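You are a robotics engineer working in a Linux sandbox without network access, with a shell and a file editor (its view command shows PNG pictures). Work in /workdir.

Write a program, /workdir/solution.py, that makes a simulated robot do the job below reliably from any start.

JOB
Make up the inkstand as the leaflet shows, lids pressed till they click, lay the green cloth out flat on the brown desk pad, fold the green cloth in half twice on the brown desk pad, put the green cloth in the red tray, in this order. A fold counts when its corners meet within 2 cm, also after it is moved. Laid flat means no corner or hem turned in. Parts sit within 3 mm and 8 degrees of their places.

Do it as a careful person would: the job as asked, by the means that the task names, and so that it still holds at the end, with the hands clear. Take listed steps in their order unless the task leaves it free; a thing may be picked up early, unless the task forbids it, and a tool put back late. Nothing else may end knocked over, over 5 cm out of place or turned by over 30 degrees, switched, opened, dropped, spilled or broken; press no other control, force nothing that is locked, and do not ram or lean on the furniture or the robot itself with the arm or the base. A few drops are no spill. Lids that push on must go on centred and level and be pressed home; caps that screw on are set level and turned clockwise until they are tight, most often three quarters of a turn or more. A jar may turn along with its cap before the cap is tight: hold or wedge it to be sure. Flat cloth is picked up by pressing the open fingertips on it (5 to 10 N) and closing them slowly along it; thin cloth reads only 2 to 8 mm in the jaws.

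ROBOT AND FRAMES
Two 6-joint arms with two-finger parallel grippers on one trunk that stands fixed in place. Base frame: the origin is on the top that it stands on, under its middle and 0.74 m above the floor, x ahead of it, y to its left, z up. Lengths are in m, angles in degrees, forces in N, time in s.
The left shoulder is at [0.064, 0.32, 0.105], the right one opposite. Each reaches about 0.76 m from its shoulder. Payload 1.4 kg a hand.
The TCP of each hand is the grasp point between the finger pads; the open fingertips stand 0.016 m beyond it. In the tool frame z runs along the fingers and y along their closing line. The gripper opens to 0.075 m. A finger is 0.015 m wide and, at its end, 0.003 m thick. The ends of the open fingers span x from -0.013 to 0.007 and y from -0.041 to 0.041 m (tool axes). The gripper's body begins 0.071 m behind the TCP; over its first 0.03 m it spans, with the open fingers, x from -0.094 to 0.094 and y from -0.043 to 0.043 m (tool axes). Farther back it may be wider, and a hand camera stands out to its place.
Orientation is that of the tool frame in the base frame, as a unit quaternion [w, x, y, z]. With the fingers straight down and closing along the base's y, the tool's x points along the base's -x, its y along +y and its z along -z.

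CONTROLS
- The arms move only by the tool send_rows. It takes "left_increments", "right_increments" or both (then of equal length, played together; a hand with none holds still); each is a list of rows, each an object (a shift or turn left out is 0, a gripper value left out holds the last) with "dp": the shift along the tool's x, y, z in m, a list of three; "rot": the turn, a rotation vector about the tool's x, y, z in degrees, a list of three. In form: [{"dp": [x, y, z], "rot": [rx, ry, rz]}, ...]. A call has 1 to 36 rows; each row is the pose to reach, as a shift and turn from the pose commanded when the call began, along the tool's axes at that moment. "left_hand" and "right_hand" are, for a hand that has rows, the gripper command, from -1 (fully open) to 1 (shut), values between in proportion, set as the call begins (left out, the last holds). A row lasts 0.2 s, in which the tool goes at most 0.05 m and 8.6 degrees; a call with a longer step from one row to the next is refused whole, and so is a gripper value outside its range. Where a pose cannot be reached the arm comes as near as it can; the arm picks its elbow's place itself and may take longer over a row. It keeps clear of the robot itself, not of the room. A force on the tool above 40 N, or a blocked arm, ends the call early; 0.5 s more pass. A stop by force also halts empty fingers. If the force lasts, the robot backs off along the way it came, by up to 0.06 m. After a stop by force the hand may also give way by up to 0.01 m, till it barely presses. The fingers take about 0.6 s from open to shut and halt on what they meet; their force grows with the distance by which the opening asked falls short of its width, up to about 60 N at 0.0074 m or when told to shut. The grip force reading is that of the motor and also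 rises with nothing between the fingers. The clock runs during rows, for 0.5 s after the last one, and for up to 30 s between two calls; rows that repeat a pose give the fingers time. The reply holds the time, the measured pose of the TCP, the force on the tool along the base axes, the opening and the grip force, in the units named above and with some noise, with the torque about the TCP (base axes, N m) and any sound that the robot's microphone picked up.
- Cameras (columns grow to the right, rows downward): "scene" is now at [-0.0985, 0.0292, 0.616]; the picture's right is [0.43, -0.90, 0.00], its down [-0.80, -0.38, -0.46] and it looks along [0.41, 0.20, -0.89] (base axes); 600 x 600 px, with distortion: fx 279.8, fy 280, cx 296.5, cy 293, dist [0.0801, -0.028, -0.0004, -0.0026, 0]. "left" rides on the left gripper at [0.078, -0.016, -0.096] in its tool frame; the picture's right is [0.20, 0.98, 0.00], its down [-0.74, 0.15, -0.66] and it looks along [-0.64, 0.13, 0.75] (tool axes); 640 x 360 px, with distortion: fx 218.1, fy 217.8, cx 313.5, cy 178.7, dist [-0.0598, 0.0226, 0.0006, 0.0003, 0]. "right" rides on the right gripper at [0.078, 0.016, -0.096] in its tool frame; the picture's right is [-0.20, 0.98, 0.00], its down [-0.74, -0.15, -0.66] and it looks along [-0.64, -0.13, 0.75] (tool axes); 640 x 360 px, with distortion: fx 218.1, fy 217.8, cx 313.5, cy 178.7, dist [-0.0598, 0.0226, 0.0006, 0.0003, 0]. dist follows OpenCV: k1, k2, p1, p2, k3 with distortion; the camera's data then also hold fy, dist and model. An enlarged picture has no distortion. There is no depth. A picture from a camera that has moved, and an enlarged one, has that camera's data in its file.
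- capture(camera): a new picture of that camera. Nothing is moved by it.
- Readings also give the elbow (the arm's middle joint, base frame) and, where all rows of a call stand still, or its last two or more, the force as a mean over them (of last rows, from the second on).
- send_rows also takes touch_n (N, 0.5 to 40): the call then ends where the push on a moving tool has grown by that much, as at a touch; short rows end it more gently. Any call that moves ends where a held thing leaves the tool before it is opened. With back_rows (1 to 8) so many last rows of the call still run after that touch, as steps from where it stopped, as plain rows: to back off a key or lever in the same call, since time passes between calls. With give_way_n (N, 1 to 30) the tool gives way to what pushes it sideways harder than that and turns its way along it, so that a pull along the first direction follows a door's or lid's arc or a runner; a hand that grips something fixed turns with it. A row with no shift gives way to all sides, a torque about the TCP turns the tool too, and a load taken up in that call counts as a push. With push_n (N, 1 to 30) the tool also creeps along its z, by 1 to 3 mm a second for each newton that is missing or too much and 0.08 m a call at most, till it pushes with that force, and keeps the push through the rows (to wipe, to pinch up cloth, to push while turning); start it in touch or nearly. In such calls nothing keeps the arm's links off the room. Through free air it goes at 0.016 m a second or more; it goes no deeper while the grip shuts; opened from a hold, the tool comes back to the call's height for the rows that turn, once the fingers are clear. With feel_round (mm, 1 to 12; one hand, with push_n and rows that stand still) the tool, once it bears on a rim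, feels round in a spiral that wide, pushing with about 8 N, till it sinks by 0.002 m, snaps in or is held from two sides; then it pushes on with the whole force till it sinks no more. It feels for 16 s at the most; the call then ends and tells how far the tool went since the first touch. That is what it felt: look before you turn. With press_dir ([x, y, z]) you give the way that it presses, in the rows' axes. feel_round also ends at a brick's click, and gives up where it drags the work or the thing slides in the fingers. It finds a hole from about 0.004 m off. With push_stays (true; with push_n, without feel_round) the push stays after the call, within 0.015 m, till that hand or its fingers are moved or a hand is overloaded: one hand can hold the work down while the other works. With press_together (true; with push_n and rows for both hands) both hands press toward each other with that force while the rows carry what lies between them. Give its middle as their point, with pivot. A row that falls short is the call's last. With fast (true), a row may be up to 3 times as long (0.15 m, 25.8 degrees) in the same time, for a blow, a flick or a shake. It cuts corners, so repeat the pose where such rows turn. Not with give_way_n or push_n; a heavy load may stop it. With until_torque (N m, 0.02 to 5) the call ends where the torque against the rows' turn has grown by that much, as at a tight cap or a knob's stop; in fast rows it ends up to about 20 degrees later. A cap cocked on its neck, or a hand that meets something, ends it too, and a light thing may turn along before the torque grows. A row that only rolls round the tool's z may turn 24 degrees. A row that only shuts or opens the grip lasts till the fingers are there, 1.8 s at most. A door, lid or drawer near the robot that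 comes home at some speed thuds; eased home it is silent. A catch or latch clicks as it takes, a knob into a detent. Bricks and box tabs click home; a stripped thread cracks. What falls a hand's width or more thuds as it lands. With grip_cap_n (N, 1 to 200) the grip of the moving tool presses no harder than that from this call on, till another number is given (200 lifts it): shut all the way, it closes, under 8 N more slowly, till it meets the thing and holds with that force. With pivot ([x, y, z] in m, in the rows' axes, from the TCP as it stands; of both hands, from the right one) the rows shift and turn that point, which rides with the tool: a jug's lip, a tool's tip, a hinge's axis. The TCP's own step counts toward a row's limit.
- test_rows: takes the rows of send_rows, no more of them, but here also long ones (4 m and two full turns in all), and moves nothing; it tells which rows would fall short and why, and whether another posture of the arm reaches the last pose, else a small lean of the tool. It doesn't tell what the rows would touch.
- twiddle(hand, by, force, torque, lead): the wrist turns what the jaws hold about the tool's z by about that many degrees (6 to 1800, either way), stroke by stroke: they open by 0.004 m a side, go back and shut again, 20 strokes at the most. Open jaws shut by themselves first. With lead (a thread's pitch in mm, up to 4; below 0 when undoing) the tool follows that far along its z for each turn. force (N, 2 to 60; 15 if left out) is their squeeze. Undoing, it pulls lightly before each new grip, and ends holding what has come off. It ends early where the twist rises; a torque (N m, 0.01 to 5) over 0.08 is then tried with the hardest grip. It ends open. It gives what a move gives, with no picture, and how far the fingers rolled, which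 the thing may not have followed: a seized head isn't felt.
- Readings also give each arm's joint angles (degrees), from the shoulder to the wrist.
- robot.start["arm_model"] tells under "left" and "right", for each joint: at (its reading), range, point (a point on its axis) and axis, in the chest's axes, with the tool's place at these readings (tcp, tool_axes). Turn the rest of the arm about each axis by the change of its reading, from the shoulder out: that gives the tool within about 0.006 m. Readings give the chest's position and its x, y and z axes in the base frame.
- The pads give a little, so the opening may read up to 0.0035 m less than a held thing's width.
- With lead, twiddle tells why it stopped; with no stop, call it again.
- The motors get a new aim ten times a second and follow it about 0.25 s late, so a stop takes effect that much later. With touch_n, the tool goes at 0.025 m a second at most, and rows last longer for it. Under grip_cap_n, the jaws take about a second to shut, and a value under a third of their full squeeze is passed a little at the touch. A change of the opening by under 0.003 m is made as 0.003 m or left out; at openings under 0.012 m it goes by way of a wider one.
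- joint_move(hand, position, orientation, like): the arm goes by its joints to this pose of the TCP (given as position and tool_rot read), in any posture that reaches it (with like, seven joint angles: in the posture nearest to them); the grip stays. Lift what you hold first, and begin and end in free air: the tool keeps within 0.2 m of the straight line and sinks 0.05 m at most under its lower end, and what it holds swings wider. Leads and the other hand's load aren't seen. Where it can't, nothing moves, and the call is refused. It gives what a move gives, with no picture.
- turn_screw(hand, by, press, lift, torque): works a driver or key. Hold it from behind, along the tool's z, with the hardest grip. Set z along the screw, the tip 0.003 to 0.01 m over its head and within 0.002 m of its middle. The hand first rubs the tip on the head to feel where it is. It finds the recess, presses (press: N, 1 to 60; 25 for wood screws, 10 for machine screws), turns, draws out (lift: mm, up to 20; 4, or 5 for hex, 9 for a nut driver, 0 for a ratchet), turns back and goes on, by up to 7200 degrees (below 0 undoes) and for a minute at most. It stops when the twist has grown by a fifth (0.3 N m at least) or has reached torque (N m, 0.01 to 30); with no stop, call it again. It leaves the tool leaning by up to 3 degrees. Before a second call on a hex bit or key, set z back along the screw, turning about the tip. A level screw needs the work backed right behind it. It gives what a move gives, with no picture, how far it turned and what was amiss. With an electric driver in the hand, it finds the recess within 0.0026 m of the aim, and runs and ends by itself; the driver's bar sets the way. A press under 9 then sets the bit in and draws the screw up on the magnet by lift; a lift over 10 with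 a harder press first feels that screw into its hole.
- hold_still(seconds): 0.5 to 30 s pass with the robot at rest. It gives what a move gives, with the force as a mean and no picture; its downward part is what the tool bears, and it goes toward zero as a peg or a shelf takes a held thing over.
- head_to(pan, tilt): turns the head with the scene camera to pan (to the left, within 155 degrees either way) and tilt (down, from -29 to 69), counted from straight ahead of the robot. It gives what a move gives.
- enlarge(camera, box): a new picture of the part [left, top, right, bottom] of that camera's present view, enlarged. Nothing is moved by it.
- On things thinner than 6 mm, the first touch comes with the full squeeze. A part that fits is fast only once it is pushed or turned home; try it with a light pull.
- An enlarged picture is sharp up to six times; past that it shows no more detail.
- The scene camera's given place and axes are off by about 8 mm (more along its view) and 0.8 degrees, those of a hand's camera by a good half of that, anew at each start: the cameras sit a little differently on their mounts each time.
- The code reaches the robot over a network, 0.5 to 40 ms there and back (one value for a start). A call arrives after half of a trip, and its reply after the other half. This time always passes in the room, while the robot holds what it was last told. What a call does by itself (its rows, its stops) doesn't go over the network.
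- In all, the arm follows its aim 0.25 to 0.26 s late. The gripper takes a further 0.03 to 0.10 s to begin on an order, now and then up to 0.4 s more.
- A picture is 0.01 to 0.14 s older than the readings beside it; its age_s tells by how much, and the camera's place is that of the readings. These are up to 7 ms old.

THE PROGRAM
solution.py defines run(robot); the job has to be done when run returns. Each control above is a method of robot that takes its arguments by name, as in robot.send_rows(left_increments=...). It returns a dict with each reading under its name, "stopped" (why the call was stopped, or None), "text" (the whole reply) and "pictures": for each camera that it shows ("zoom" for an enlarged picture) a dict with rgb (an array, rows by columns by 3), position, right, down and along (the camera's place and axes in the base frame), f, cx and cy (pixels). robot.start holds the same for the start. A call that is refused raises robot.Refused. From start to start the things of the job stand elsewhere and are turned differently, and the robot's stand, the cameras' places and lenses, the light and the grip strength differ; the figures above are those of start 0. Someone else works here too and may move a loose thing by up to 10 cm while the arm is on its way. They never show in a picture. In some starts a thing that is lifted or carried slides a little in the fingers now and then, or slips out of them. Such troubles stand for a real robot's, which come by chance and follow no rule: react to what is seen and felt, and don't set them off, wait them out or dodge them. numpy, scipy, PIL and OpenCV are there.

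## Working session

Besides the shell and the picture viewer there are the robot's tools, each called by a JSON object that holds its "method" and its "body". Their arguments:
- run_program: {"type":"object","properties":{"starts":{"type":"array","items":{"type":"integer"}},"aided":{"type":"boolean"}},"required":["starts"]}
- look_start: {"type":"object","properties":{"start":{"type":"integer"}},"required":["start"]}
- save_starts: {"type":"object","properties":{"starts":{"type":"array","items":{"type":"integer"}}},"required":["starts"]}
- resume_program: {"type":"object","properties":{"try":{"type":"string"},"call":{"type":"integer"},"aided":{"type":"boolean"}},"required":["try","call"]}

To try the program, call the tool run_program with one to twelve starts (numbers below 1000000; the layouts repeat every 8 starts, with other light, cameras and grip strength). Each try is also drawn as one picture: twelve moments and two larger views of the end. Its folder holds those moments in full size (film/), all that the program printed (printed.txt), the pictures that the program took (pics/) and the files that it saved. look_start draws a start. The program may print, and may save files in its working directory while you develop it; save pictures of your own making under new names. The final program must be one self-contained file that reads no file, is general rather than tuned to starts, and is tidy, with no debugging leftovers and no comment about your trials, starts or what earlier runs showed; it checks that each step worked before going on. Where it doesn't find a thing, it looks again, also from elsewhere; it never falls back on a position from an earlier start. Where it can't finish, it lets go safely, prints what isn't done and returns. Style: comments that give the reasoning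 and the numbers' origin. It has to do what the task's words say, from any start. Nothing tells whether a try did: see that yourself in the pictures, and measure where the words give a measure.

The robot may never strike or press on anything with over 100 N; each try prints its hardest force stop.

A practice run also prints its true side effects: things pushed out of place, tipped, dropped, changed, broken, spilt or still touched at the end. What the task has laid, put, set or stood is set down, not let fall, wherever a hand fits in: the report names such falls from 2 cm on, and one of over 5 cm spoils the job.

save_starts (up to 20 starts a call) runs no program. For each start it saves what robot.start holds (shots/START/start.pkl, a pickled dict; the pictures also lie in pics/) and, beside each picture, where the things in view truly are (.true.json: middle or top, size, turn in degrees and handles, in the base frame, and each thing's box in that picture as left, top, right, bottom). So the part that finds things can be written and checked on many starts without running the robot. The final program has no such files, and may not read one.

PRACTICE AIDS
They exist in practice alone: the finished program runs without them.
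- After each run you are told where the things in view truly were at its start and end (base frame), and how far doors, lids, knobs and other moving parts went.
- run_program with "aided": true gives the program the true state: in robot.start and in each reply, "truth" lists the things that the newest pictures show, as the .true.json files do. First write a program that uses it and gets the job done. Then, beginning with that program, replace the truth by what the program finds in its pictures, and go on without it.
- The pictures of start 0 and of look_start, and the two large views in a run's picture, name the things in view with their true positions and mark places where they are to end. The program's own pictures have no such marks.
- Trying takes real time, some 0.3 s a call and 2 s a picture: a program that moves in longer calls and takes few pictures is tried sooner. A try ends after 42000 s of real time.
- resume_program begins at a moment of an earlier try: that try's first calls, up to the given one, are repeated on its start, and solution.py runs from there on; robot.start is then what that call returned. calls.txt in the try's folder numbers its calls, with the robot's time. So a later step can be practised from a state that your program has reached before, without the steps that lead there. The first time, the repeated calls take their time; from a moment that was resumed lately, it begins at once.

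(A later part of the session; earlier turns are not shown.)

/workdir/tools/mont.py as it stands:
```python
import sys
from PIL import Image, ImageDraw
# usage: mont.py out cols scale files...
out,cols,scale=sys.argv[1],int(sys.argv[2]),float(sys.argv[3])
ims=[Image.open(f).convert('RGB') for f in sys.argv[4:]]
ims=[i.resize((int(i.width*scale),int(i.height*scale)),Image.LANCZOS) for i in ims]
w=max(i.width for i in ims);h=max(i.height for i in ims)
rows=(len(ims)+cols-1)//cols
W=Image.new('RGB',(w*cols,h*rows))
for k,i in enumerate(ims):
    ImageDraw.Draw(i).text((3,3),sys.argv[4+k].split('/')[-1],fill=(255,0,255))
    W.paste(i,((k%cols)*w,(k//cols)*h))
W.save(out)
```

```bash
cd /workdir && cat src/n_cloth.py src/p_fold.py
```

```text
# --------------------------------------------------------- handling cloth

def sole(R):
    """From the TCP to the middle of the line on which the ends of the fingers bear."""
    return R @ [np.interp(-R[2, 0], [-0.09, 0.09], [HEEL, TOE]), 0, TIP]


def standing(point, R):
    return np.asarray(point, float) - sole(R), R


def compromise(wishes, before):
    """Turns (rotation vectors) away from the wished poses that give the arms room, and the poses then.

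    wishes gives each arm's (point, R); the turns are kept small and near to those before.
    """
    idle = [arm.other.posture for arm in wishes if arm.other not in wishes]

    @functools.lru_cache(None)
    def posture(arm, *vector):
        return Posture(arm, standing(wishes[arm][0], turn(vector) @ wishes[arm][1]))

    def postures(x):
        return [posture(arm, *vector) for arm, vector in zip(wishes, x.reshape(-1, 3))]

    def misfit(x):
        both = postures(x)
        room = np.concatenate([each.room for each in both] + [[Posture.apart(*both, *idle)]])
        return np.r_[x / 40, (x - before) / 60, np.logaddexp(0, 5 * (0.8 - room))]

    x, rng = descend(misfit, before), np.random.default_rng(0)
    for _ in range(12):
        if misfit(x)[2 * len(x):].max() > 1:  # caught in a corner
            x = min(x, descend(misfit, before + rng.normal(0, 15, len(x))), key=lambda x: length(misfit(x)))
    if misfit(x)[2 * len(x):].max() > 1.3: LOG('tight', [w[0] for w in wishes.values()], x.round(), np.argmax(misfit(x)[2 * len(x):]), 'room %.2f' % (0.8 - np.log(np.expm1(min(300, misfit(x)[2 * len(x):].max()))) / 5))
    return x, [each.pose for each in postures(x)]


def carry(rig, routes, step=0.025, **options):
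    """Lead the fingertips along routes of (x, y, z, yaw), leaning no more than the arms need."""
    routes = {arm: np.array([[*arm.spot, arm.yaw], *route], float) for arm, route in routes.items()}
    counts = np.max([length(np.diff(route, axis=0) / [0.04, 0.04, 0.04, 20]) for route in routes.values()], 0)
    fine = [np.concatenate([np.linspace(a, b, int(n) + 2)[1:] for a, b, n in zip(route, route[1:], counts)])
            for route in routes.values()]
    turns = np.concatenate([turn_of(arm.goal[1] @ down(arm.yaw, *arm.tilt).T) for arm in routes])
    stations = []
    for points in zip(*fine):
        turns, poses = compromise({arm: (p[:3], down(p[3], *arm.tilt)) for arm, p in zip(routes, points)}, turns)
        stations.append(poses)
    for arm, route in routes.items():
        arm.yaw = route[-1, 3]
    return rig.travel(dict(zip(routes, zip(*stations))), step, free=False, **options)


def carry_between(rig, way, **options):
    """Lead both hands as one through stations of (x, y, z, span, turn): their middle, distance and turn from y."""
    now = wrap(heading(rig.left.spot - rig.right.spot) - 90)
    return carry(rig, {arm: [[*([x, y] + k * span / 2 * toward(turned + 90)), z, arm.yaw + turned - now]
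                             for x, y, z, span, turned in way]
                       for arm, k in ((rig.left, 1), (rig.right, -1))}, **options)


def shift(rig, moves, step=0.012, **options):
    return carry(rig, {arm: [[*(arm.spot + move), arm.yaw]] for arm, move in moves.items()}, step, **options)


def lift_off(rig, arms):
    shift(rig, {arm: 0.05 * UP for arm in arms}, 0.02)


def step_aside(rig, arms=None):
    for arm in arms or (rig.right, rig.left):
        if length(arm.tips - ASIDE[arm.side][0]) > 0.01:
            arm.go(*arm.lean(*ASIDE[arm.side]))


class Stance:
    """A way for a hand to stand with its fingertips on two places of the cloth."""

    def __init__(self, arm, cost, outer, inner, yaw, pitch):
        self.arm, self.outer, self.inner, self.yaw, self.pitch = arm, outer, inner, yaw, pitch
        self.spot, self.opening = (outer + inner) / 2, round(length(outer - inner) - 0.003, 3)
        self.posture = Posture(arm, standing(at(self.spot, -0.003), down(yaw, pitch)), self.opening)
        self.cost = cost + (pitch / 60) ** 2 + 4 * max(0, 1 - self.posture.room.min())


def stances(arm, pinches, turned=0.0):
    """The ways to make one of these pinches (cost, outer, inner), the best first.

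    The wrist rolls 118 degrees either way; it must also allow for the turn that is to follow.
    """
    found = []
    for cost, outer, inner in pinches:
        out = arm.outward(inner)
        for yaw in out + wrap(heading(outer - inner) + np.array([90, -90]) - out):
            if abs(yaw - out) < 115:
                twist = max(0, abs(yaw + turned - arm.outward([0.3, 0.2 - MIRROR[arm.side] * 0.1])) - 105)
                found += [Stance(arm, cost + (twist / 30) ** 2, outer, inner, yaw, pitch) for pitch in range(-36, 55, 6)]
    return sorted((stance for stance in found if stance.cost < 2.5), key=lambda stance: stance.cost)


def pair_up(lefts, rights):
    """The best two stances that leave each other room, and their cost."""
    best = (np.inf, ())
    for a in lefts:
        for b in rights:
            if a.cost + b.cost < best[0] and a.posture.apart(b.posture) >= 1:
                best = (a.cost + b.cost, (a, b))
    return best


def set_down(rig, wishes, force):
    poses = dict(zip(wishes, compromise(wishes, np.zeros(3 * len(wishes)))[1]))
    for arm, pose in poses.items():
        arm.go(*pose, opening=arm.opening)
    low = compromise({arm: (at(point, 0.007), R) for arm, (point, R) in wishes.items()}, np.zeros(3 * len(wishes)))[1]
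    rig.travel({arm: [standing(at(point, z), R if arm.opening > 0.01 else pose[1]) for z in (0.025, 0.007)]
                for (arm, (point, R)), pose in zip(wishes.items(), low)}, 0.015)
    for arm in wishes:
        press(arm, force)


def alight(rig, chosen, force, high=0.04):
    """Bring the open fingertips down on the cloth and leave them pressing."""
    if not chosen:
        raise Trouble('the hands cannot get at the cloth')
    wishes = {stance.arm: (at(stance.spot, high), stance.posture.pose[1]) for stance in chosen}
    for stance in chosen:
        arm = stance.arm
        arm.yaw, arm.tilt, arm.opening = stance.yaw, (stance.pitch, 0), stance.opening
        arm.inner = np.sign(toward(arm.yaw + 90) @ (stance.inner - stance.outer))
        LOG('stance', arm.side, stance.spot, 'cost %.2f yaw %.0f pitch %.0f' % (stance.cost, stance.yaw, stance.pitch))
    set_down(rig, wishes, force)


def work_fingers(rig, arms, opening, meet=0, step=0.007, rest=0, cap=40):
    """Open or shut pressing fingers; meet 1 keeps the inner one still, 0 their middle.

    They go in steps, because a lower layer of cloth only follows fingers that are slow.
    """
    starts = {arm: (*arm.goal, arm.opening) for arm in arms}
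    steps = max(1, int(np.ceil(max(abs(arm.opening - opening) for arm in arms) / step)))
    for share in np.arange(1, steps + 1) / steps:
        closed = {arm: share * (start[2] - opening) for arm, start in starts.items()}
        poses = {arm: [(p + meet * arm.inner * R[:, 1] * closed[arm] / 2, R)] for arm, (p, R, _) in starts.items()}
        openings = {arm: start[2] - closed[arm] for arm, start in starts.items()}
        for _ in range(3):
            try:
                rig.play(poses, openings, rest=rest, free=False, grip_cap_n=cap)
                break
            except Trouble:  # a ridge that collapses between the fingers is taken for a thing lost
                pass


def gather(rig, arms, meet, shut=0.0):
    """Shut the pressing fingers on a ridge of cloth and raise it a little."""
    work_fingers(rig, arms, 0.012, meet)
    rig.play({arm: [arm.goal] * 3 for arm in arms}, {arm: shut for arm in arms}, rest=0)
    LOG('shut', [arm.width for arm in arms])
    rig.travel({arm: [(arm.goal[0] + 0.012 * UP, arm.goal[1])] for arm in arms}, 0.006)
    if min(arm.width for arm in arms) < EMPTY:
        raise Trouble('the fingers have missed the cloth')


def let_go(rig, arms, opening=0.04):
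    rig.play({arm: [arm.goal] * 3 for arm in arms}, {arm: opening for arm in arms}, rest=0)
    lift_off(rig, arms)


def slide(rig, routes):
    """Press lightly on the cloth and draw it over the desk; routes gives the spots for each hand."""
    for arm, route in routes.items():
        arm.yaw, arm.tilt, arm.opening = arm.outward(route[0]), (0, 0), 0.004
    wishes = {arm: (at(route[0], 0.03), down(arm.yaw)) for arm, route in routes.items()}
    set_down(rig, wishes, 4)
    carry(rig, {arm: [[*spot, arm.spot[2], arm.yaw + turned] for *spot, turned in route[1:]] for arm, route in routes.items()}, 0.008)
    lift_off(rig, list(routes))


def square_up(rig, corners, wanted):
    """Slide the cloth from its present corners to the wanted ones by the ends of its shorter diagonal.

    The weave keeps any skew that it is given, and a skew of 2 degrees parts the corners of a fold by 1 cm.
    """
    k = np.argmin(length(corners[:2] - corners[2:]))
    ends = []
    for q in (corners, wanted):
        spots = (q + 0.03 * (unit(np.roll(q, 1, 0) - q) + unit(np.roll(q, -1, 0) - q)))[k::2]
        ends.append([*spots.mean(0), length(spots[0] - spots[1]) / 2, heading(spots[0] - spots[1])])
    ends[1][3] = ends[0][3] + wrap(ends[1][3] - ends[0][3])
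    routes = [np.array([[*([x, y] + sign * half * toward(angle)), angle - ends[0][3]]
                        for x, y, half, angle in np.linspace(*ends, 7)]) for sign in (1, -1)]
    routes.sort(key=lambda route: length(route[:, :2] - FOOT['right'][:2]).max() - length(route[:, :2] - FOOT['left'][:2]).max())
    slide(rig, dict(zip((rig.right, rig.left), routes)))


# ---------------------------------------------------------- folding cloth

def pinches_at_middle(a, b, inset, width):
    """Pinches along the edge from a to b, at its middle; the cloth lies to the left of it."""
    inward = toward(heading(b - a) + 90)
    for askew in (0, -8, 8, -16, 16):
        half = toward(heading(b - a) + askew) * width / 2
        spot = (a + b) / 2 + (inset + 0.7 * abs(half @ inward)) * inward
        yield (askew / 16) ** 2, spot + half, spot - half


def strip_corners(patch, way):
    """Corners of a cloth folded once, the fold first; way is about the heading from the fold to the hems."""
    q = patch.quadrangle()
    return max((np.roll(q, k, 0) for k in range(4)), key=lambda q: unit(q[2] + q[3] - q[0] - q[1]) @ toward(way))


def oblong(middle, way, across, along):
    return middle + np.array([[-1, 1], [-1, -1], [1, -1], [1, 1]]) * [across / 2, along / 2] @ rot('z', way)[:2, :2].T


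def skew(q):
    return wrap(heading(q[0] + q[3] - q[1] - q[2]) - heading(q[2] + q[3] - q[0] - q[1]) - 90)


SCOOP_TILT, SCOOP_OPENING = 55, 0.045


def scooping(arm, point, way):
    """The pose with the end of the lower finger at a point, lying flat and pointing this way."""
    arm.yaw, arm.tilt = way - 90 * MIRROR[arm.side], (0, MIRROR[arm.side] * SCOOP_TILT)
    R = down(arm.yaw, *arm.tilt)
    arm.inner = -np.sign(R[2, 1])
    return point - R @ [-0.001, arm.inner * (SCOOP_OPENING / 2 + 0.003), TIP], R
```

```bash
cd /workdir && cat src/m_cloth.py src/dbg.py src/x_tmp.py; cat tools/b.sh tools/d.sh
```

```text
# ------------------------------------------------------------------ cloth

CLOTH_SIDE = 0.31
CLOTH_PLAN = Plan((-0.08, -0.36), (0.50, 0.52), 0.001)
FOOT_PLATE = np.concatenate([chain([x, 0.205, 0, 0.012], [x, 0.395, 0, 0.012], 12) for x in (0.035, 0.06, 0.082)])
AROUND = np.array([[x, y, z] for x in (-1, 0, 1) for y in (-1, 0, 1) for z in (-1, 0, 1) if x or y or z], float)
GATHER = 0.05
EMPTY = 0.0005
STRIDE = 0.002  # between the points of an outline of the cloth
ASIDE = {'left': ([0.30, 0.47, 0.20], 35.0), 'right': ([0.36, -0.22, 0.16], 15.0)}


def cloth_in(rig, view, z):
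    """The cells of the plan that show cloth in a picture from the head.

    In any light, green is 1.26 times as high against red on grey things as on the pad, and 2 times
    on the cloth. Its sheen is grey, so grey counts where nothing but the pad could be in view.
    """
    uv = view.project(at(CLOTH_PLAN.xy, z))
    rgb, seen = sample(blur(view.rgb, 1.0), uv) + 0.1, view.inside(uv)
    robot = np.zeros(view.rgb.shape[:2], np.float32)
    for ball in np.r_[rig.left.posture.balls, rig.right.posture.balls, POLE[:8], FOOT_PLATE]:
        rim = view.project(ball[:3] + (ball[3] + 0.015) * unit(AROUND))
        cv2.fillConvexPoly(robot, cv2.convexHull(np.clip(rim, -9999, 9999).astype(np.int32)), 1.0)
    pad = rig.model['pad']
    bare = (np.abs((CLOTH_PLAN.xy - pad[:2]) @ rot('z', pad[2])[:2, :2]).max(-1) < PAD_SIDE / 2 - 0.006)
    bare &= seen & (sample(robot, uv) == 0)
    ratio = rgb[..., 1] / rgb[..., 0]
    if bare.any() and np.percentile(ratio[bare], 3) < 0.86:
        rig.pad_colour = np.median(rgb[bare & (ratio < 1.08 * np.percentile(ratio[bare], 3))], 0)
    red, green, _ = rig.pad_colour
    sure = rgb[..., 1] > 1.40 * green / red * rgb[..., 0] + 1.5
    sheen = bare & (ratio > 1.16 * green / red) & (rgb[..., 0] < 0.8 * red)
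    mask = ndimage.binary_opening(seen & (sure | sheen), iterations=1)
    return ndimage.binary_fill_holes(largest(ndimage.binary_closing(mask, iterations=2), sure))


class Patch:
    """The cloth as the head sees it, taken to lie at the height z."""

    def __init__(self, rig, z=0.002):
        points = None
        for _ in range(2):
            self.view = rig.look(points, 14)
            self.mask = cloth_in(rig, self.view, z)
            self.area = self.mask.sum() * CLOTH_PLAN.cell ** 2
            if self.area < 0.03 * CLOTH_SIDE ** 2:
                raise Trouble('the cloth is not to be seen')
            points = at(CLOTH_PLAN.xy[self.mask][::37], z)
        self.middle = CLOTH_PLAN.xy[self.mask].mean(0)
        contour = cv2.findContours(self.mask.astype(np.uint8), cv2.RETR_EXTERNAL, cv2.CHAIN_APPROX_NONE)[0][0]
        rim = ndimage.gaussian_filter1d(CLOTH_PLAN.place(contour[:, 0]), 1.0, axis=0, mode='wrap')
        way = np.r_[0, np.cumsum(length(np.diff(rim, axis=0)))]
        self.rim = np.stack([np.interp(np.arange(0, way[-1], STRIDE), way, part) for part in rim.T], -1)

    def legs(self, reach):
        n = round(reach / STRIDE)
        return np.roll(self.rim, -n, 0) - self.rim, np.roll(self.rim, n, 0) - self.rim

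    def angles(self, reach):
        """The inner angle of the outline at each of its points, between legs of this length."""
        ahead, back = (np.degrees(np.arctan2(leg[:, 1], leg[:, 0])) for leg in self.legs(reach))
        return (back - ahead) % 360

    def inward(self, i, reach=0.03):
        return toward(heading(self.legs(reach)[0][i]) + self.angles(reach)[i] / 2)

    def cornerness(self, i):
        """Up to 1 for a true corner lying flat: folds are rounded, and meet a hem at any angle."""
        near, far = self.angles(0.012)[i], self.angles(0.03)[i]
        square = np.exp(-((near - 97) / 22) ** 2 - ((far - 93) / 16) ** 2)
        return max(square, 0.4 * (near < 90 and far < 90))

    def vertices(self, widest=150):
        angle = (self.angles(0.012) + self.angles(0.03)) / 2
        return np.flatnonzero((angle == ndimage.minimum_filter1d(angle, 17, mode='wrap')) & (angle < widest))

    def within(self, point, depth):
        """The nearest place that lies this far inside the outline."""
        inside = CLOTH_PLAN.xy[ndimage.distance_transform_edt(self.mask) * CLOTH_PLAN.cell >= depth]
        return inside[length(inside - point).argmin()]

    def along_hem(self, i, way, depth=0.009):
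        """Places for two fingertips just inside the outline, from its point i on (way: 1 or -1)."""
        outer = self.within(self.rim[i % len(self.rim)], depth)
        ahead = np.roll(self.rim, -i, 0)[::way]
        inner = self.within(ahead[np.argmax(length(ahead - outer) > GATHER)], depth)
        return outer, outer + GATHER * unit(inner - outer)

    def hems(self):
        """Pairs of true corners with a hem running from the first to the second, the surest first."""
        corners = self.vertices(130)
        return sorted(((self.cornerness(i) * self.cornerness(j), i, j) for i in corners for j in corners
                       if 0.7 < length(self.rim[j] - self.rim[i]) / CLOTH_SIDE < 1.07
                       and 0.82 < (j - i) % len(self.rim) * STRIDE / CLOTH_SIDE < 1.2), reverse=True)

    def quadrangle(self):
        """Corners of the four straight sides that fit the outline: near left, near right, far right, far left."""
        box = cv2.boxPoints(cv2.minAreaRect(self.rim.astype(np.float32))).astype(float)
        out = unit(box - np.roll(box, 1, 0)) + unit(box - np.roll(box, -1, 0))
        corners = box[np.argsort([(heading(v) - 90) % 360 for v in out])]
        for _ in range(3):
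            nearest = self.off_sides(corners).argmin(0)
            if np.bincount(nearest, minlength=4).min() < 5:
                break
            lines = [cv2.fitLine(self.rim[nearest == k] * 1000, cv2.DIST_L1, 0, 0.01, 0.01).ravel() for k in range(4)]
            lines = np.array([[-dy, dx, (dy * x - dx * y) / 1000] for dx, dy, x, y in lines], float)
            crossings = np.cross(np.roll(lines, 1, 0), lines)
            corners = crossings[:, :2] / crossings[:, 2:]
        return corners

    def off_sides(self, corners):
        """Distances of the outline's points from each side of a polygon."""
        sides, ways = np.roll(corners, -1, 0) - corners, self.rim - corners[:, None]
        share = np.clip(np.einsum('kni,ki->kn', ways, sides) / length(sides)[:, None] ** 2, 0, 1)
        return length(ways - share[..., None] * sides[:, None])


# ---- development only
import time, pickle, os, sys
from PIL import Image
np.set_printoptions(precision=4, suppress=True, linewidth=220, legacy='1.25')
_n = [0]; _log = open('log.txt', 'a'); _T0 = time.time(); _calls = [0]; _t = [0.0]; TRUTH = {}
def LOG(*a):
    print('[%d %.0fs]' % (_calls[0], _t[0]), *a, file=_log, flush=True)
def SAVE(name, im):
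    _n[0] += 1
    Image.fromarray(np.clip(im, 0, 255).astype(np.uint8)).save('d%03d_%s.jpg' % (_n[0], name.split(' ')[0]), quality=88)
    return _n[0]
def DRAW(v, Es, sc=1):
    im = cv2.resize(np.clip(v.rgb if hasattr(v, 'rgb') else v, 0, 255).astype(np.uint8), None, fx=sc, fy=sc, interpolation=cv2.INTER_CUBIC)
    for E, col in zip(Es, [(0, 255, 0), (255, 0, 255), (0, 255, 255), (0, 0, 255)] * 9):
        for q in np.asarray(E).reshape(-1, 2):
            cv2.circle(im, tuple(int(round(t)) for t in np.clip((q + 0.5) * sc - 0.5, -9, 9999)), 1, col, -1)
    return im
def DEBUG_FIT(name, fit):
    uv = fit.outline(fit.x)[:, 0]
    im = DRAW(fit.view, [uv[fit.found], uv[~fit.found]])
    im[cv2.Canny((fit.hidden * 255).astype(np.uint8), 50, 100) > 0] = (0, 0, 255)
    k = SAVE(name, im)
    LOG('fit', k, name, 'n', fit.count, 'share %.2f surprise %.1f rms %.2f' % (fit.share, fit.surprise, fit.misfit(fit.x).std() if fit.count else 0))
class Spy:
    def __init__(s, robot):
        s._r = robot; s.start = robot.start; s.Refused = robot.Refused; s.note(robot.start)
    def note(s, r):
        T = r.get('truth') or []
        if isinstance(T, dict): T = T.get('things', [])
        for n in set(t['name'] for t in T): TRUTH[n] = [t for t in T if t['name'] == n]
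    def __getattr__(s, k):
        def f(**kw):
            r = getattr(s._r, k)(**kw); _calls[0] += 1; _t[0] = r.get('t', _t[0]); s.note(r)
            if k not in ('capture', 'enlarge'):
                extra = [l for l in r['text'].split('\n') if not l.startswith(('left_', 'right_', 'chest', 'head', 't:', 'left joints allow', 'right joints allow', 'stops so far'))]
                if extra: LOG('   >>', k, extra)
            return r
        return f
def CLOTH(tag=''):
    for t in TRUTH.get('green cloth', []):
        LOG('CLOTH', tag, t.get('own_corners'), t.get('lies_open'), t.get('top_z'), {k: t[k] for k in t if k not in ('name', 'centre', 'corners', 'top_z', 'own_corners', 'lies_open', 'box')})
def MARK(rig, tag, **extra):
    m = rig.model
    pickle.dump(dict(model=(m.slots, m.x, m.prior, m.sd, m.cov), arms=[(a.aim, a.opening, a.mount, a.lens.__dict__) for a in (rig.left, rig.right)], head=rig.head.__dict__, start=rig.robot.start, calls=_calls[0], extra=extra, state=[{k: getattr(a, k) for k in ('yaw', 'tilt', 'inner') if hasattr(a, k)} for a in (rig.left, rig.right)], more={k: v for k, v in rig.__dict__.items() if k not in ('robot', 'model', 'left', 'right', 'head')}), open('mark_%s.pkl' % tag, 'wb'))
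    LOG('MARK', tag)
def RESUME(robot, path, call=0):
    d = pickle.load(open(path, 'rb')); robot = Spy(robot); robot.start = d['start']; rig = Rig(robot); m = rig.model
    m.slots, m.x, m.prior, m.sd, m.cov = d['model']; rig.head.__dict__ = d['head']; _calls[0] = call or d['calls']
    r = robot.hold_still(seconds=0.5)
    for a, s in zip((rig.left, rig.right), d['arms']):
        a.aim, a.opening, a.mount, a.lens.__dict__ = s; a.take_readings(r)
    for a, s in zip((rig.left, rig.right), d.get('state', ())): a.__dict__.update(s)
    rig.__dict__.update(d.get('more', {}))
    return rig, d['extra']
PADBOX = at(np.array([[0, 0], [0.45, 0], [0.45, 0.42], [0.1, 0.42]]), 0.0)
def SHOT(rig, tag, z=0.0):
    v = rig.look(np.r_[PADBOX, at(np.array([[0.25, 0.15]]), z)]); SAVE(tag, v.rgb); CLOTH(tag); return v
def CORNERS():
    return np.array(TRUTH['green cloth'][0]['own_corners'])
def TEST(arm, poses):
    rows = [{'dp': (arm.aim[1].T @ (p - arm.aim[0])).tolist(), 'rot': turn_of(arm.aim[1].T @ R).tolist()} for p, R in map(arm.as_read, poses)]
    return arm.rig.robot._r.test_rows(**{arm.side + '_increments': rows})['text']
def PATCH(rig, tag, marks=(), z=0.002):
    P = Patch(rig, z); SHOWP(P, tag, marks); return P
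def SHOWP(P, tag, marks=()):
    im = CLOTH_PLAN.picture(P.view, 0.002)[0]
    pts = [CLOTH_PLAN.pixel(P.rim[::3]), CLOTH_PLAN.pixel(CORNERS()) if TRUTH else []]
    im = DRAW(im * (170 / np.percentile(im[..., 0], 70)), pts)
    for q in pts[1]: cv2.circle(im, tuple(int(t) for t in q), 4, (255, 0, 255), 1)
    for m in marks: cv2.circle(im, tuple(int(t) for t in CLOTH_PLAN.pixel(np.asarray(m))), 6, (0, 255, 255), 2)
    k = SAVE(tag, im[::-1, ::-1][30:480, 70:620]); CLOTH('%d %s area %.2f' % (k, tag, P.area / CLOTH_SIDE ** 2))
    pickle.dump((P.rim, P.view.__dict__, CORNERS() if TRUTH else None), open('patch%03d.pkl' % k, 'wb')) if 0 else None
HB = np.array([[0.38, 0.38, 0], [0.38, -0.05, 0.32], [0.38, 0.38, 0.32], [0.38, -0.05, 0.]])
def SEE(rig, tag, B=None):
    v = rig.look(HB if B is None else B); CLOTH(tag); SAVE(tag, DRAW(v, [[], v.project(CORNERS())] if TRUTH else [])[80:520]); return v
def NEAR(rig, tag, p, r=0.05):
    v = rig.look(np.asarray(p) + r * unit(AROUND), 0); SAVE(tag, cv2.resize(v.rgb, (300, 300), interpolation=cv2.INTER_AREA) * 1.2); return v
def HAND(arm, tag):
    v = arm.look(TIPS + 0.04 * unit(AROUND), 0); SAVE(tag, cv2.resize(v.rgb[:, 140:500], (300, 300), interpolation=cv2.INTER_AREA) * 1.2); return v
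TN = {'inkwell': 'inkwell', 'lid': 'inkwell lid', 'socket': 'pen socket', 'shaker': 'sand shaker', 'pen': 'desk pen'}
def ERR(part, where):
    c = placed([0, 0, part.height / 2], where); ts = TRUTH.get(TN[part.kind])
    if not ts: return ''
    t = min(ts, key=lambda t: length(t['centre'] - c))
    return 'err %s tilt %s' % (((c - t['centre']) * 1000).round(1), t.get('tilt')) + (' yaw %.1f' % wrap(where[2] - t['yaw'], 90) if part.kind == 'inkwell' else '')
def TRUE(part, seat=False):
    ts = TRUTH.get(TN[part.kind])
    if not ts: return ''
    if not seat: return [(t['centre'], t.get('tilt')) for t in ts]
    b = TRUTH['inkstand base'][0]
    cs = [placed([k * part.slot, 0, part.home + part.height / 2], [*b['centre'][:2], b['yaw']]) for k in (1, -1)]
    t, c = min(((t, cs[0]) for t in ts), key=lambda u: length(u[0]['centre'] - u[1]))
    return 'off %s tilt %s' % (((t['centre'] - c) * 1000).round(), t.get('tilt'))
def SPREAD(tag):
    c = CORNERS(); LOG('SPREAD', tag, '%.0f' % (1000 * cdist(c, c).max()), ((c - c.mean(0)) * 1000).round().astype(int).tolist(), c.mean(0).round(3), TRUTH['green cloth'][0].get('top_z'))
def run(robot):
    import traceback
    try: main(robot)
    except Exception as e: LOG('FAILED', repr(e), [(f.name, f.lineno) for f in traceback.extract_tb(e.__traceback__)][1:])
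def calibrate(rig):
    L, R = rig.left, rig.right
    rig.turn_head(30, 60)
    learn_pad(rig)
    R.swing([0.36, -0.03, 0.17], down(50, 25))
    R.swing([0.33, 0.03, 0.12], down(85, 15))
    learn_fingertips(R)
    for p, o in [([0.33, 0.03, 0.12], (85, 15)), ([0.30, -0.06, 0.15], (70, 5)), ([0.20, -0.04, 0.15], (120, 5)), ([0.28, 0.04, 0.14], (10, 5, 15)), ([0.32, 0.06, 0.22], (60, 30)), ([0.34, 0.16, 0.12], (60, 30)), ([0.33, -0.05, 0.10], (140, 0, -15))]:
        R.swing(p, down(*o)); learn_from(R, [PAD_MARK])
    R.swing([0.38, -0.25, 0.15], down(10, 10))
    L.swing([0.2, 0.55, 0.2], down(20, 25))
    L.swing([0.33, 0.33, 0.2], down(0, 25))
    L.swing([0.33, 0.28, 0.12], down(-85))
    learn_fingertips(L)
    for p, o in [([0.33, 0.28, 0.12], (-85, 0)), ([0.31, 0.12, 0.13], (-45, 5)), ([0.28, 0.22, 0.16], (0, 5)), ([0.31, 0.33, 0.15], (45, 5)), ([0.18, 0.10, 0.14], (-100, 10))]:
        L.swing(p, down(*o)); learn_from(L, [PAD_MARK])
    L.swing([0.33, 0.33, 0.2], down(0, 25))
#!/bin/bash
cd /workdir/src; cat [a-y]_*.py dbg.py ${1:-exp.py} > ../solution.py; python3 -m py_compile ../solution.py
#!/bin/bash
# montage of the debug pictures of a run: d.sh cols scale [pattern] [run]
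d=${4:-$(ls -d /workdir/runs/* | sort | tail -1)}
[ -d $d ] || d=/workdir/runs/$d
rm -f /workdir/pics/m.png; ls $d/d*.jpg >/dev/null 2>&1 && python3 /workdir/tools/mont.py /workdir/pics/m.png $1 $2 $(ls $d/d*.jpg | grep -E "${3:-.}")
echo $d
```

```bash
cd /workdir && cat src/old_n_cloth.txt; cat src/exp_scoop.txt; sed -n '/^def main/,$p' runs/061_start0/solution.py
```

```text
# --------------------------------------------------------- handling cloth

def standing(spot, z, yaw, pitch):
    """The pose in which the ends of the fingers bear on either side of a spot."""
    R = down(yaw, pitch)
    return at(spot, z) - R @ [np.interp(pitch, [-5, 5], [HEEL, TOE]), 0, TIP], R


def pinch_pose(arm, outer, inner, others=()):
    """How to stand with the fingertips on two places: a score up to 1, and the hand's yaw and pitch."""
    best, out, opening = (-np.inf, 0, 0), arm.outward(inner), length(outer - inner)
    square = heading(outer - inner) + 90
    for yaw in out + wrap(square + np.arange(0, 360, 7.5) - out):
        for pitch in range(-35, 56, 5):
            cost = (wrap(yaw - square, 180) / 40) ** 2 + (pitch / 70) ** 2 + ((yaw - out) / 400) ** 2
            if abs(yaw - out) <= 105 and 1 - cost > best[0]:
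                poses = [standing(inner, -0.004, yaw, pitch), standing((outer + inner) / 2, 0.04, yaw, pitch)]
                ease = min(1.0, *(arm.ease(pose, others, opening) for pose in poses))
                best = max(best, (1 - 4 * (1 - ease) - cost, yaw, pitch))
    return best


def hover(arm, outer, inner, high=0.04, others=None):
    """Bring the two fingertips over two places of the cloth."""
    score, arm.yaw, arm.pitch = pinch_pose(arm, outer, inner, arm.other.balls() if others is None else others)
    if score < -1:
        raise Trouble('the %s hand cannot get at the cloth' % arm.side)
    spot, arm.opening = (outer + inner) / 2, length(outer - inner) - 0.003
    arm.spot, arm.inner = spot, np.sign(toward(arm.yaw + 90) @ (inner - outer))
    path = arm.way(*arm.lean(at(spot, high), arm.yaw, arm.pitch))
    arm.follow(path + arm.line(*standing(spot, 0.035, arm.yaw, arm.pitch), start=path[-1]), arm.opening)
    if score < 0.8: LOG('hover', arm.side, spot, 'score %.2f yaw %.0f pitch %.0f' % (score, arm.yaw, arm.pitch))


def alight(arm, force):
    arm.move(*standing(arm.spot, 0.006, arm.yaw, arm.pitch), 0.015)
    press(arm, force)


def gather(arm, meet=1.0):
    """Shut the pressing fingers on a ridge of cloth; meet 1 keeps the inner one still, 0 their middle."""
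    (p, R), opening = arm.goal, arm.opening
    slide = meet * arm.inner * R[:, 1] * opening / 2
    try:
        push(arm, [(p + slide * min(k / 3, 1), R) for k in range(1, 7)], 7, 0.0, grip_cap_n=40)
        if arm.width > EMPTY:
            arm.move(arm.goal[0] + 0.012 * UP + 0.4 * slide)
    except Trouble:
        pass
    LOG('pinch', arm.side, arm.spot, 'yaw %.0f pitch %.0f' % (arm.yaw, arm.pitch), 'width', arm.width)
    if arm.width > EMPTY:
        return True
    let_go(arm.rig, [arm])
    return False


def pinch(arm, outer, inner, meet=1.0, high=0.04):
    hover(arm, outer, inner, high)
    alight(arm, 7)
    return gather(arm, meet)


def carry(rig, routes, step=0.025, **options):
    """Lead the fingertips along routes of (x, y, z, yaw), leaning as little as can be."""
    routes = {arm: np.array([[*(arm.goal[0] + arm.goal[1] @ TIPS), arm.yaw], *route], float) for arm, route in routes.items()}
    counts = np.max([np.ceil(length(np.diff(route[:, :3], axis=0)) / 0.05 + 1e-6) for route in routes.values()], 0)
    stations = {}
    for arm, route in routes.items():
        fine = np.concatenate([np.linspace(a, b, int(n) + 1)[1:] for a, b, n in zip(route, route[1:], counts)])
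        stations[arm], arm.yaw = [arm.lean(point[:3], point[3], arm.pitch) for point in fine], route[-1, 3]
        if min(arm.ease(q) for q in stations[arm]) < 0.6: LOG('carry', arm.side, 'tilt', [int(np.degrees(np.arccos(-q[1][2, 2]))) for q in stations[arm]], 'ease %.2f' % min(arm.ease(q) for q in stations[arm]))
    return rig.travel(stations, step, free=False, **options)


def carry_between(rig, way, yaws, **options):
    """Lead both hands through stations of (x, y, z, span, turn): their middle, distance and turn from y."""
    return carry(rig, {arm: [[*(np.array([x, y]) + k * span / 2 * toward(turned + 90)), z, yaw + turned]
                             for x, y, z, span, turned in way]
                       for arm, k, yaw in zip((rig.left, rig.right), (1, -1), yaws)}, **options)


def tauten(rig, place, yaws, least, most):
    """Lift the cloth and draw the hands apart until it pulls; returns the span at which it is just taut."""
    L, R = rig.left, rig.right
    middle, turned = (L.tips + R.tips) / 2, wrap(heading(L.tips - R.tips) - 90)
    carry_between(rig, [(*(middle[:2] + place[:2]) / 2, 0.7 * place[2], least, turned / 2), (*place, least, 0)], yaws)
    pulls = [(R.force[1] - L.force[1]) / 2]
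    for span in np.linspace(least, most, 2 + int(abs(most - least) / 0.015))[1:]:
        carry_between(rig, [(*place, span, 0)], yaws)
        pulls.append((R.force[1] - L.force[1]) / 2)
        if pulls[-1] > 4:
            span -= pulls[-1] / 400
            break
    LOG('tauten %.3f %.3f -> %.3f' % (least, most, span), np.array(pulls))
    return span


def lift_off(rig, arms):
    rig.travel({arm: [arm.lean(arm.tips + [0, 0, 0.05], arm.yaw, arm.pitch)] for arm in arms})


def let_go(rig, arms, opening=0.04):
    rig.play({arm: [arm.goal] * 3 for arm in arms}, {arm: opening for arm in arms}, rest=0)
    lift_off(rig, arms)


def step_aside(rig, arms=None):
    for arm in arms or (rig.right, rig.left):
        if length(arm.tips - ASIDE[arm.side][0]) > 0.01:
            arm.go(*arm.lean(*ASIDE[arm.side]))


def slide(rig, moves):
    """Press lightly on the cloth and draw it over the desk; moves gives each hand's start and end."""
    for arm, (start, _) in moves.items():
        arm.yaw, arm.pitch, arm.opening = 0.0, 0.0, 0.01
        path = arm.way(*arm.lean(at(start, 0.04), 0.0))
        arm.follow(path + arm.line(*arm.lean(at(start, 0.007), 0.0), 0.015, path[-1]), arm.opening)
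        press(arm, 4)
    carry(rig, {arm: [[*end, arm.tips[2], 0.0]] for arm, (_, end) in moves.items()}, 0.015)
    lift_off(rig, list(moves))


def put_down(rig):
    """After a mishap, lay whatever the hands still hold on the pad."""
    for arm in (rig.left, rig.right):
        if arm.opening == 0 and arm.width <= EMPTY:
            arm.grip(0.04)
    holding = [arm for arm in (rig.left, rig.right) if arm.opening == 0]
    free = [arm for arm in (rig.right, rig.left) if arm not in holding]
    if any(arm.tips[2] < 0.03 for arm in free):
        lift_off(rig, free)
    for arm in free:
        step_aside(rig, [arm])
    if holding:
        shift = np.array([0.26, 0.15]) - np.mean([arm.tips[:2] for arm in holding], 0)
        try:
            carry(rig, {arm: [[*(arm.tips[:2] + shift), z, arm.yaw] for z in (max(arm.tips[2], 0.15), 0.03)] for arm in holding})
        except Trouble:
            pass
        let_go(rig, holding)


# -------------------------------------------------------- spreading cloth

def pinch_corner(arm, patch, i, way):
    """Pinch a hem at its corner; after a miss, look again and reach further in."""
    for depth in (0.009, 0.013, 0.018):
        if pinch(arm, *patch.along_hem(i, way, depth)):
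            return depth + GATHER
        step_aside(arm.rig, [arm])
        last, patch = patch.rim[i], PATCH(arm.rig, 'again')
        i = max(patch.vertices(), key=lambda k: patch.cornerness(k) - length(patch.rim[k] - last) / 0.04)
    raise Trouble('the corner cannot be pinched')


def open_up(rig, patch):
    L, R = rig.left, rig.right
    i = max(patch.vertices(), key=lambda i: patch.cornerness(i) - max(0, length(patch.rim[i] - FOOT['right'][:2]) - 0.54) / 0.04)
    if patch.area > 0.3 * CLOTH_SIDE ** 2:
        pinch_corner(R, patch, i, max((1, -1), key=lambda way: pinch_pose(R, *patch.along_hem(i, way))))
    else:
        tip = patch.view.on_level(patch.view.project(at(patch.rim[i], 0.002)), 0.008)[:2]
        if not pinch(R, tip + 0.001 * patch.inward(i), tip + 0.042 * patch.inward(i), 0.0, 0.10):
            raise Trouble('the corner cannot be pinched')
    route = [[0.28, 0.18, 0.25], [0.31, 0.20, 0.43], [0.30, 0.09, 0.37], [0.30, -0.05, 0.22], [0.30, -0.15, 0.09]]
    carry(rig, {R: [[*point, R.outward(point)] for point in route]}, 0.03)
    for _ in range(3):
        patch = Patch(rig)
        far = length(at(patch.rim, 0) - R.tips)
        tip = max(patch.vertices(), key=lambda i: far[i] + 0.05 * patch.cornerness(i))
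        grips = [patch.along_hem(tip + way * round(0.055 / STRIDE), way, 0.012) for way in (1, -1)]
        grip = max(grips, key=lambda grip: pinch_pose(L, *grip, R.balls())[0] + 5 * length(grip[1] - R.tips[:2]))
        SHOWP(patch, 'kite', grip)
        if pinch(L, *grip, high=0.06):
            break
        step_aside(rig, [L])
    else:
        raise Trouble('the hem cannot be pinched')
    yaws = (-45, 55)
    span = tauten(rig, np.array([0.30, 0.15, 0.28]), yaws, min(length(L.tips - R.tips), 0.31), 0.33)
    carry_between(rig, [(0.23, 0.14, 0.26, span, -8), (0.25, 0.14, 0.21, span, -5), (0.33, 0.16, 0.10, span, 5), (0.36, 0.17, 0.025, span, 10)], yaws)
    let_go(rig, [L, R])


def near_hem(rig, patch):
    for sure, i, j in patch.hems():
        if sure > 0.02 and abs(wrap(heading(patch.rim[i] - patch.rim[j]) - 90)) < 70:
            if min(pinch_pose(rig.left, *patch.along_hem(i, 1))[0], pinch_pose(rig.right, *patch.along_hem(j, -1))[0]) > -0.5:
                return i, j


LANE = 0.175


def lay_out(rig, patch, i, j):
    L, R = rig.left, rig.right
    span = CLOTH_SIDE - pinch_corner(R, patch, j, -1) - pinch_corner(L, patch, i, 1)
    L.pitch = R.pitch = 0
    span = tauten(rig, np.array([0.40, LANE, 0.32]), (0, 0), span, span + 0.035)
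    carry_between(rig, [(x, LANE, z, span, 0) for x, z in [(0.48, 0.28), (0.49, 0.12), (0.41, 0.04), (0.25, 0.028)]], (0, 0))
    carry_between(rig, [(0.26, LANE, 0.006, span - 0.04, 0)], (0, 0), step=0.01)
    for arm in (L, R):
        press(arm, 5)
    inner = {arm: arm.tips for arm in (L, R)}
    carry(rig, {arm: [[*(inner[arm] + [0, k * GATHER / 2, 0]), 0]] for arm, k in ((L, 1), (R, -1))}, 0.009,
          openings={L: GATHER, R: GATHER})
    carry(rig, {arm: [[*(inner[arm] + [-0.04, k * (GATHER / 2 + 0.02), 0]), 0]] for arm, k in ((L, 1), (R, -1))}, 0.012)
    lift_off(rig, [L, R])


def corner_gaps(patch, corners):
    return length(patch.rim - corners[:, None]).min(1)


def spread_out(rig, rounds=7):
    L, R = rig.left, rig.right
    home = rig.model['pad'][0] + PAD_SIDE / 2 - CLOTH_SIDE
    stretched = False
    for _ in range(rounds):
        step_aside(rig)
        patch = PATCH(rig, 'free')
        q = patch.quadrangle()
        sides, gaps, ragged = length(q - np.roll(q, -1, 0)), corner_gaps(patch, q), patch.off_sides(q).min(0).max()
        LOG([(patch.rim[i].round(3).tolist(), int(patch.angles(0.012)[i]), int(patch.angles(0.03)[i]), round(patch.cornerness(i), 2), round(length(CORNERS()[:, :2] - patch.rim[i]).min(), 3)) for i in patch.vertices(125)])
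        LOG('sides', sides, 'gaps', gaps, 'ragged %.3f' % ragged)
        MARK(rig, 'free%d' % _calls[0])
        if patch.area > 0.95 * CLOTH_SIDE ** 2 and q[:2, 0].mean() < home + 0.015:
            return patch
        try:
            hem = near_hem(rig, patch)
            if sides[[0, 2]].min() > 0.295 and gaps[:2].max() < 0.012 and ragged < 0.015 and patch.area > 0.6 * CLOTH_SIDE ** 2:
                LOG('DO draw in')
                ahead = unit(q[3] - q[0] + q[2] - q[1]) * 0.025
                slide(rig, {arm: (q[1] + (q[0] - q[1]) * share + ahead, [home + 0.025, LANE + (share - 0.5) * CLOTH_SIDE])
                            for arm, share in ((R, 0.06), (L, 0.60))})
            elif hem and sides[2] > 0.295 and patch.area > 0.65 * CLOTH_SIDE ** 2 and not stretched:
                LOG('DO stretch')
                stretched = True
                slide(rig, {arm: (patch.within(patch.rim[i], 0.012), [0.21, LANE + k * (CLOTH_SIDE / 2 - 0.012)])
                            for arm, i, k in ((R, hem[1], -1), (L, hem[0], 1))})
            elif hem:
                LOG('DO lay out')
                stretched = False
                lay_out(rig, patch, *hem)
            else:
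                LOG('DO open up')
                stretched = True
                open_up(rig, patch)
        except Trouble as trouble:
            LOG('TROUBLE', trouble)
            put_down(rig)
    raise Trouble('the cloth does not come to lie flat')


# ---------------------------------------------------------- folding cloth

def first_fold(rig, patch):
    L, R = rig.left, rig.right
    q = patch.quadrangle()
    for arm, a, b in ((R, q[1], q[2]), (L, q[0], q[3])):
        spot, along = (a + b) / 2 + 0.018 * unit(q.mean(0) - (a + b) / 2), unit(b - a) * GATHER / 2
        if not pinch(arm, spot + along, spot - along, 0.0):
            raise Trouble('a hem cannot be pinched')
    span, yaws = length(L.tips - R.tips) + 0.003, (90 * np.sign(L.yaw), 90)
    carry_between(rig, [(x, y, z, span, turned) for x, y, z, turned in
                        [(0.27, LANE, 0.10, 0), (0.33, 0.18, 0.16, 0), (0.48, 0.20, 0.16, 0), (0.48, 0.20, 0.06, 0), (0.43, 0.20, 0.025, 0),
                         (0.33, 0.185, 0.02, 15), (0.27, 0.168, 0.02, 15), (0.234, 0.16, 0.006, 15)]], yaws)
    let_go(rig, [L, R], 0.06)


def main(robot):
    rig, _ = RESUME(robot, '/workdir/runs/059_start0/mark_turned.pkl', 239); L, R = rig.left, rig.right
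    q = strip_corners(Patch(rig), 80)
    for _ in range(2):
        LOG('skew %.1f' % skew(q), length(q - np.roll(q, -1, 0)))
        if abs(skew(q)) < 0.8: break
        square_up(rig, q, oblong([0.26, 0.125], 80, 0.155, 0.31)); step_aside(rig); q = strip_corners(PATCH(rig, 'sq'), 80)
    LOG('skew %.1f' % skew(q), length(q - np.roll(q, -1, 0))); MARK(rig, 'square')
    far = unit(q[1] - q[0]) * 0.010; q = q + far
    cost, chosen = pair_up(stances(L, list(pinches_at_middle(q[2], q[3], 0.016, 0.078))[:1]), stances(R, list(pinches_at_middle(q[0], q[1], 0.016, 0.078))[:1]))
    alight(rig, chosen, 8)
    work_fingers(rig, [L, R], 0.035, 0)
    lift_off(rig, [L, R])
    N, M = (q[2] + q[3]) / 2, (q[0] + q[1]) / 2; v = unit(N - M); W = {L: (N, -v), R: (M, v)}
    pose = lambda a, d, z: scooping(a, at(W[a][0] + d * W[a][1], z), heading(W[a][1]))
    step_aside(rig); q = strip_corners(PATCH(rig, 'ruck'), 80) + far; LOG('moved', (q[2] + q[3]) / 2 - N, (q[0] + q[1]) / 2 - M)
    N, M = (q[2] + q[3]) / 2, (q[0] + q[1]) / 2; v = unit(N - M); W = {L: (N, -v), R: (M, v)}
    for a in W: a.go(*pose(a, -0.03, 0.04), opening=SCOOP_OPENING)
    rig.travel({a: [pose(a, -0.015, 0.001)] for a in W}, 0.01); HAND(L, 'h'); HAND(R, 'h')
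    rig.travel({a: [pose(a, 0.02, 0.001), pose(a, 0.024, 0.012), pose(a, 0.024, 0.03)] for a in W}, 0.006); NEAR(rig, 'in', at((N + M) / 2, 0), 0.12)
    work_fingers(rig, [L, R], 0.0, 1, 0.015, 1, 15); LOG(L.width, R.width); HAND(L, 'h'); HAND(R, 'h')
    span, m, t = length(L.spot - R.spot), (L.spot + R.spot) / 2, heading(L.spot - R.spot) - 90
    carry_between(rig, [(m[0], m[1], 0.09, span, t), (0.30, 0.13, 0.16, span, t), (0.48, 0.13, 0.16, span, 0)]); NEAR(rig, 'hang', [0.48, 0.13, 0.08], 0.12); SPREAD('hang')
    carry_between(rig, [(x, 0.13, z, span, 0) for x, z in [(0.48, 0.06), (0.43, 0.025), (0.25, 0.02), (0.235, 0.006)]]); NEAR(rig, 'n', [0.3, 0.13, 0], 0.12); SPREAD('down')
    MARK(rig, 'down')
    work_fingers(rig, [L, R], 0.03, 1, 0.015, 1, 15)
    shift(rig, {L: [0, 0.04, 0.003], R: [0, -0.04, 0.003]}); lift_off(rig, [L, R]); step_aside(rig); NEAR(rig, 'n', [0.3, 0.13, 0], 0.12); SPREAD('end'); MARK(rig, 'end')
def main(robot):
    rig, _ = RESUME(robot, '/workdir/runs/059_start0/mark_turned.pkl'); L, R = rig.left, rig.right
    P = Patch(rig); q = P.quadrangle()
    if length(q[3] - q[2]) < 0.2: q = np.roll(q, -1, 0)
    along = unit(q[3] - q[2]); c0 = CORNERS()
    LOG('centre err', ((c0[[0, 2], :2] + c0[[1, 3], :2]) / 2 - (q[2] + q[3]) / 2) @ along)
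    q[3] += along * 0.004
    cost, chosen = pair_up(stances(L, list(pinches_at_middle(q[2], q[3], 0.016, 0.078))[:1]), stances(R, list(pinches_at_middle(q[0], q[1], 0.012, 0.078))[:1]))
    alight(rig, chosen, 8)
    D = lambda: (rig.look(), ((CORNERS() - c0)[[0, 3, 1, 2], :2] @ along * 1000).round())[1]
    work_fingers(rig, [L, R], 0.033, 0); LOG(D()); HAND(L, 'h'); HAND(R, 'h')
    work_fingers(rig, [L, R], 0.019, 0); LOG(D()); HAND(L, 'h'); HAND(R, 'h')
    for cap in (8, 16, 30, 60):
        work_fingers(rig, [L, R], 0.0, 0, 1, 2, cap); LOG(cap, D(), L.width, R.width)
        if max(L.width, R.width) < 0.006: break
    HAND(L, 'h'); HAND(R, 'h')
    span, m, t = length(L.spot - R.spot), (L.spot + R.spot) / 2, heading(L.spot - R.spot) - 90
    carry_between(rig, [(m[0], m[1], 0.08, span, t)]); LOG(D(), L.width, R.width); NEAR(rig, 'up', m + 0.04 * UP, 0.14)
    carry_between(rig, [(0.30, 0.13, 0.16, span, t), (0.48, 0.13, 0.16, span, 0)]); NEAR(rig, 'hang', [0.48, 0.13, 0.08], 0.12); CLOTH('hang')
    carry_between(rig, [(x, 0.13, z, span, 0) for x, z in [(0.48, 0.06), (0.43, 0.03), (0.26, 0.03), (0.245, 0.010)]]); NEAR(rig, 'n', [0.3, 0.13, 0], 0.12); CLOTH('down')
    MARK(rig, 'down')
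    let_go(rig, [L, R], 0.025); step_aside(rig); NEAR(rig, 'n', [0.3, 0.13, 0], 0.12); CLOTH('end'); MARK(rig, 'end')
```

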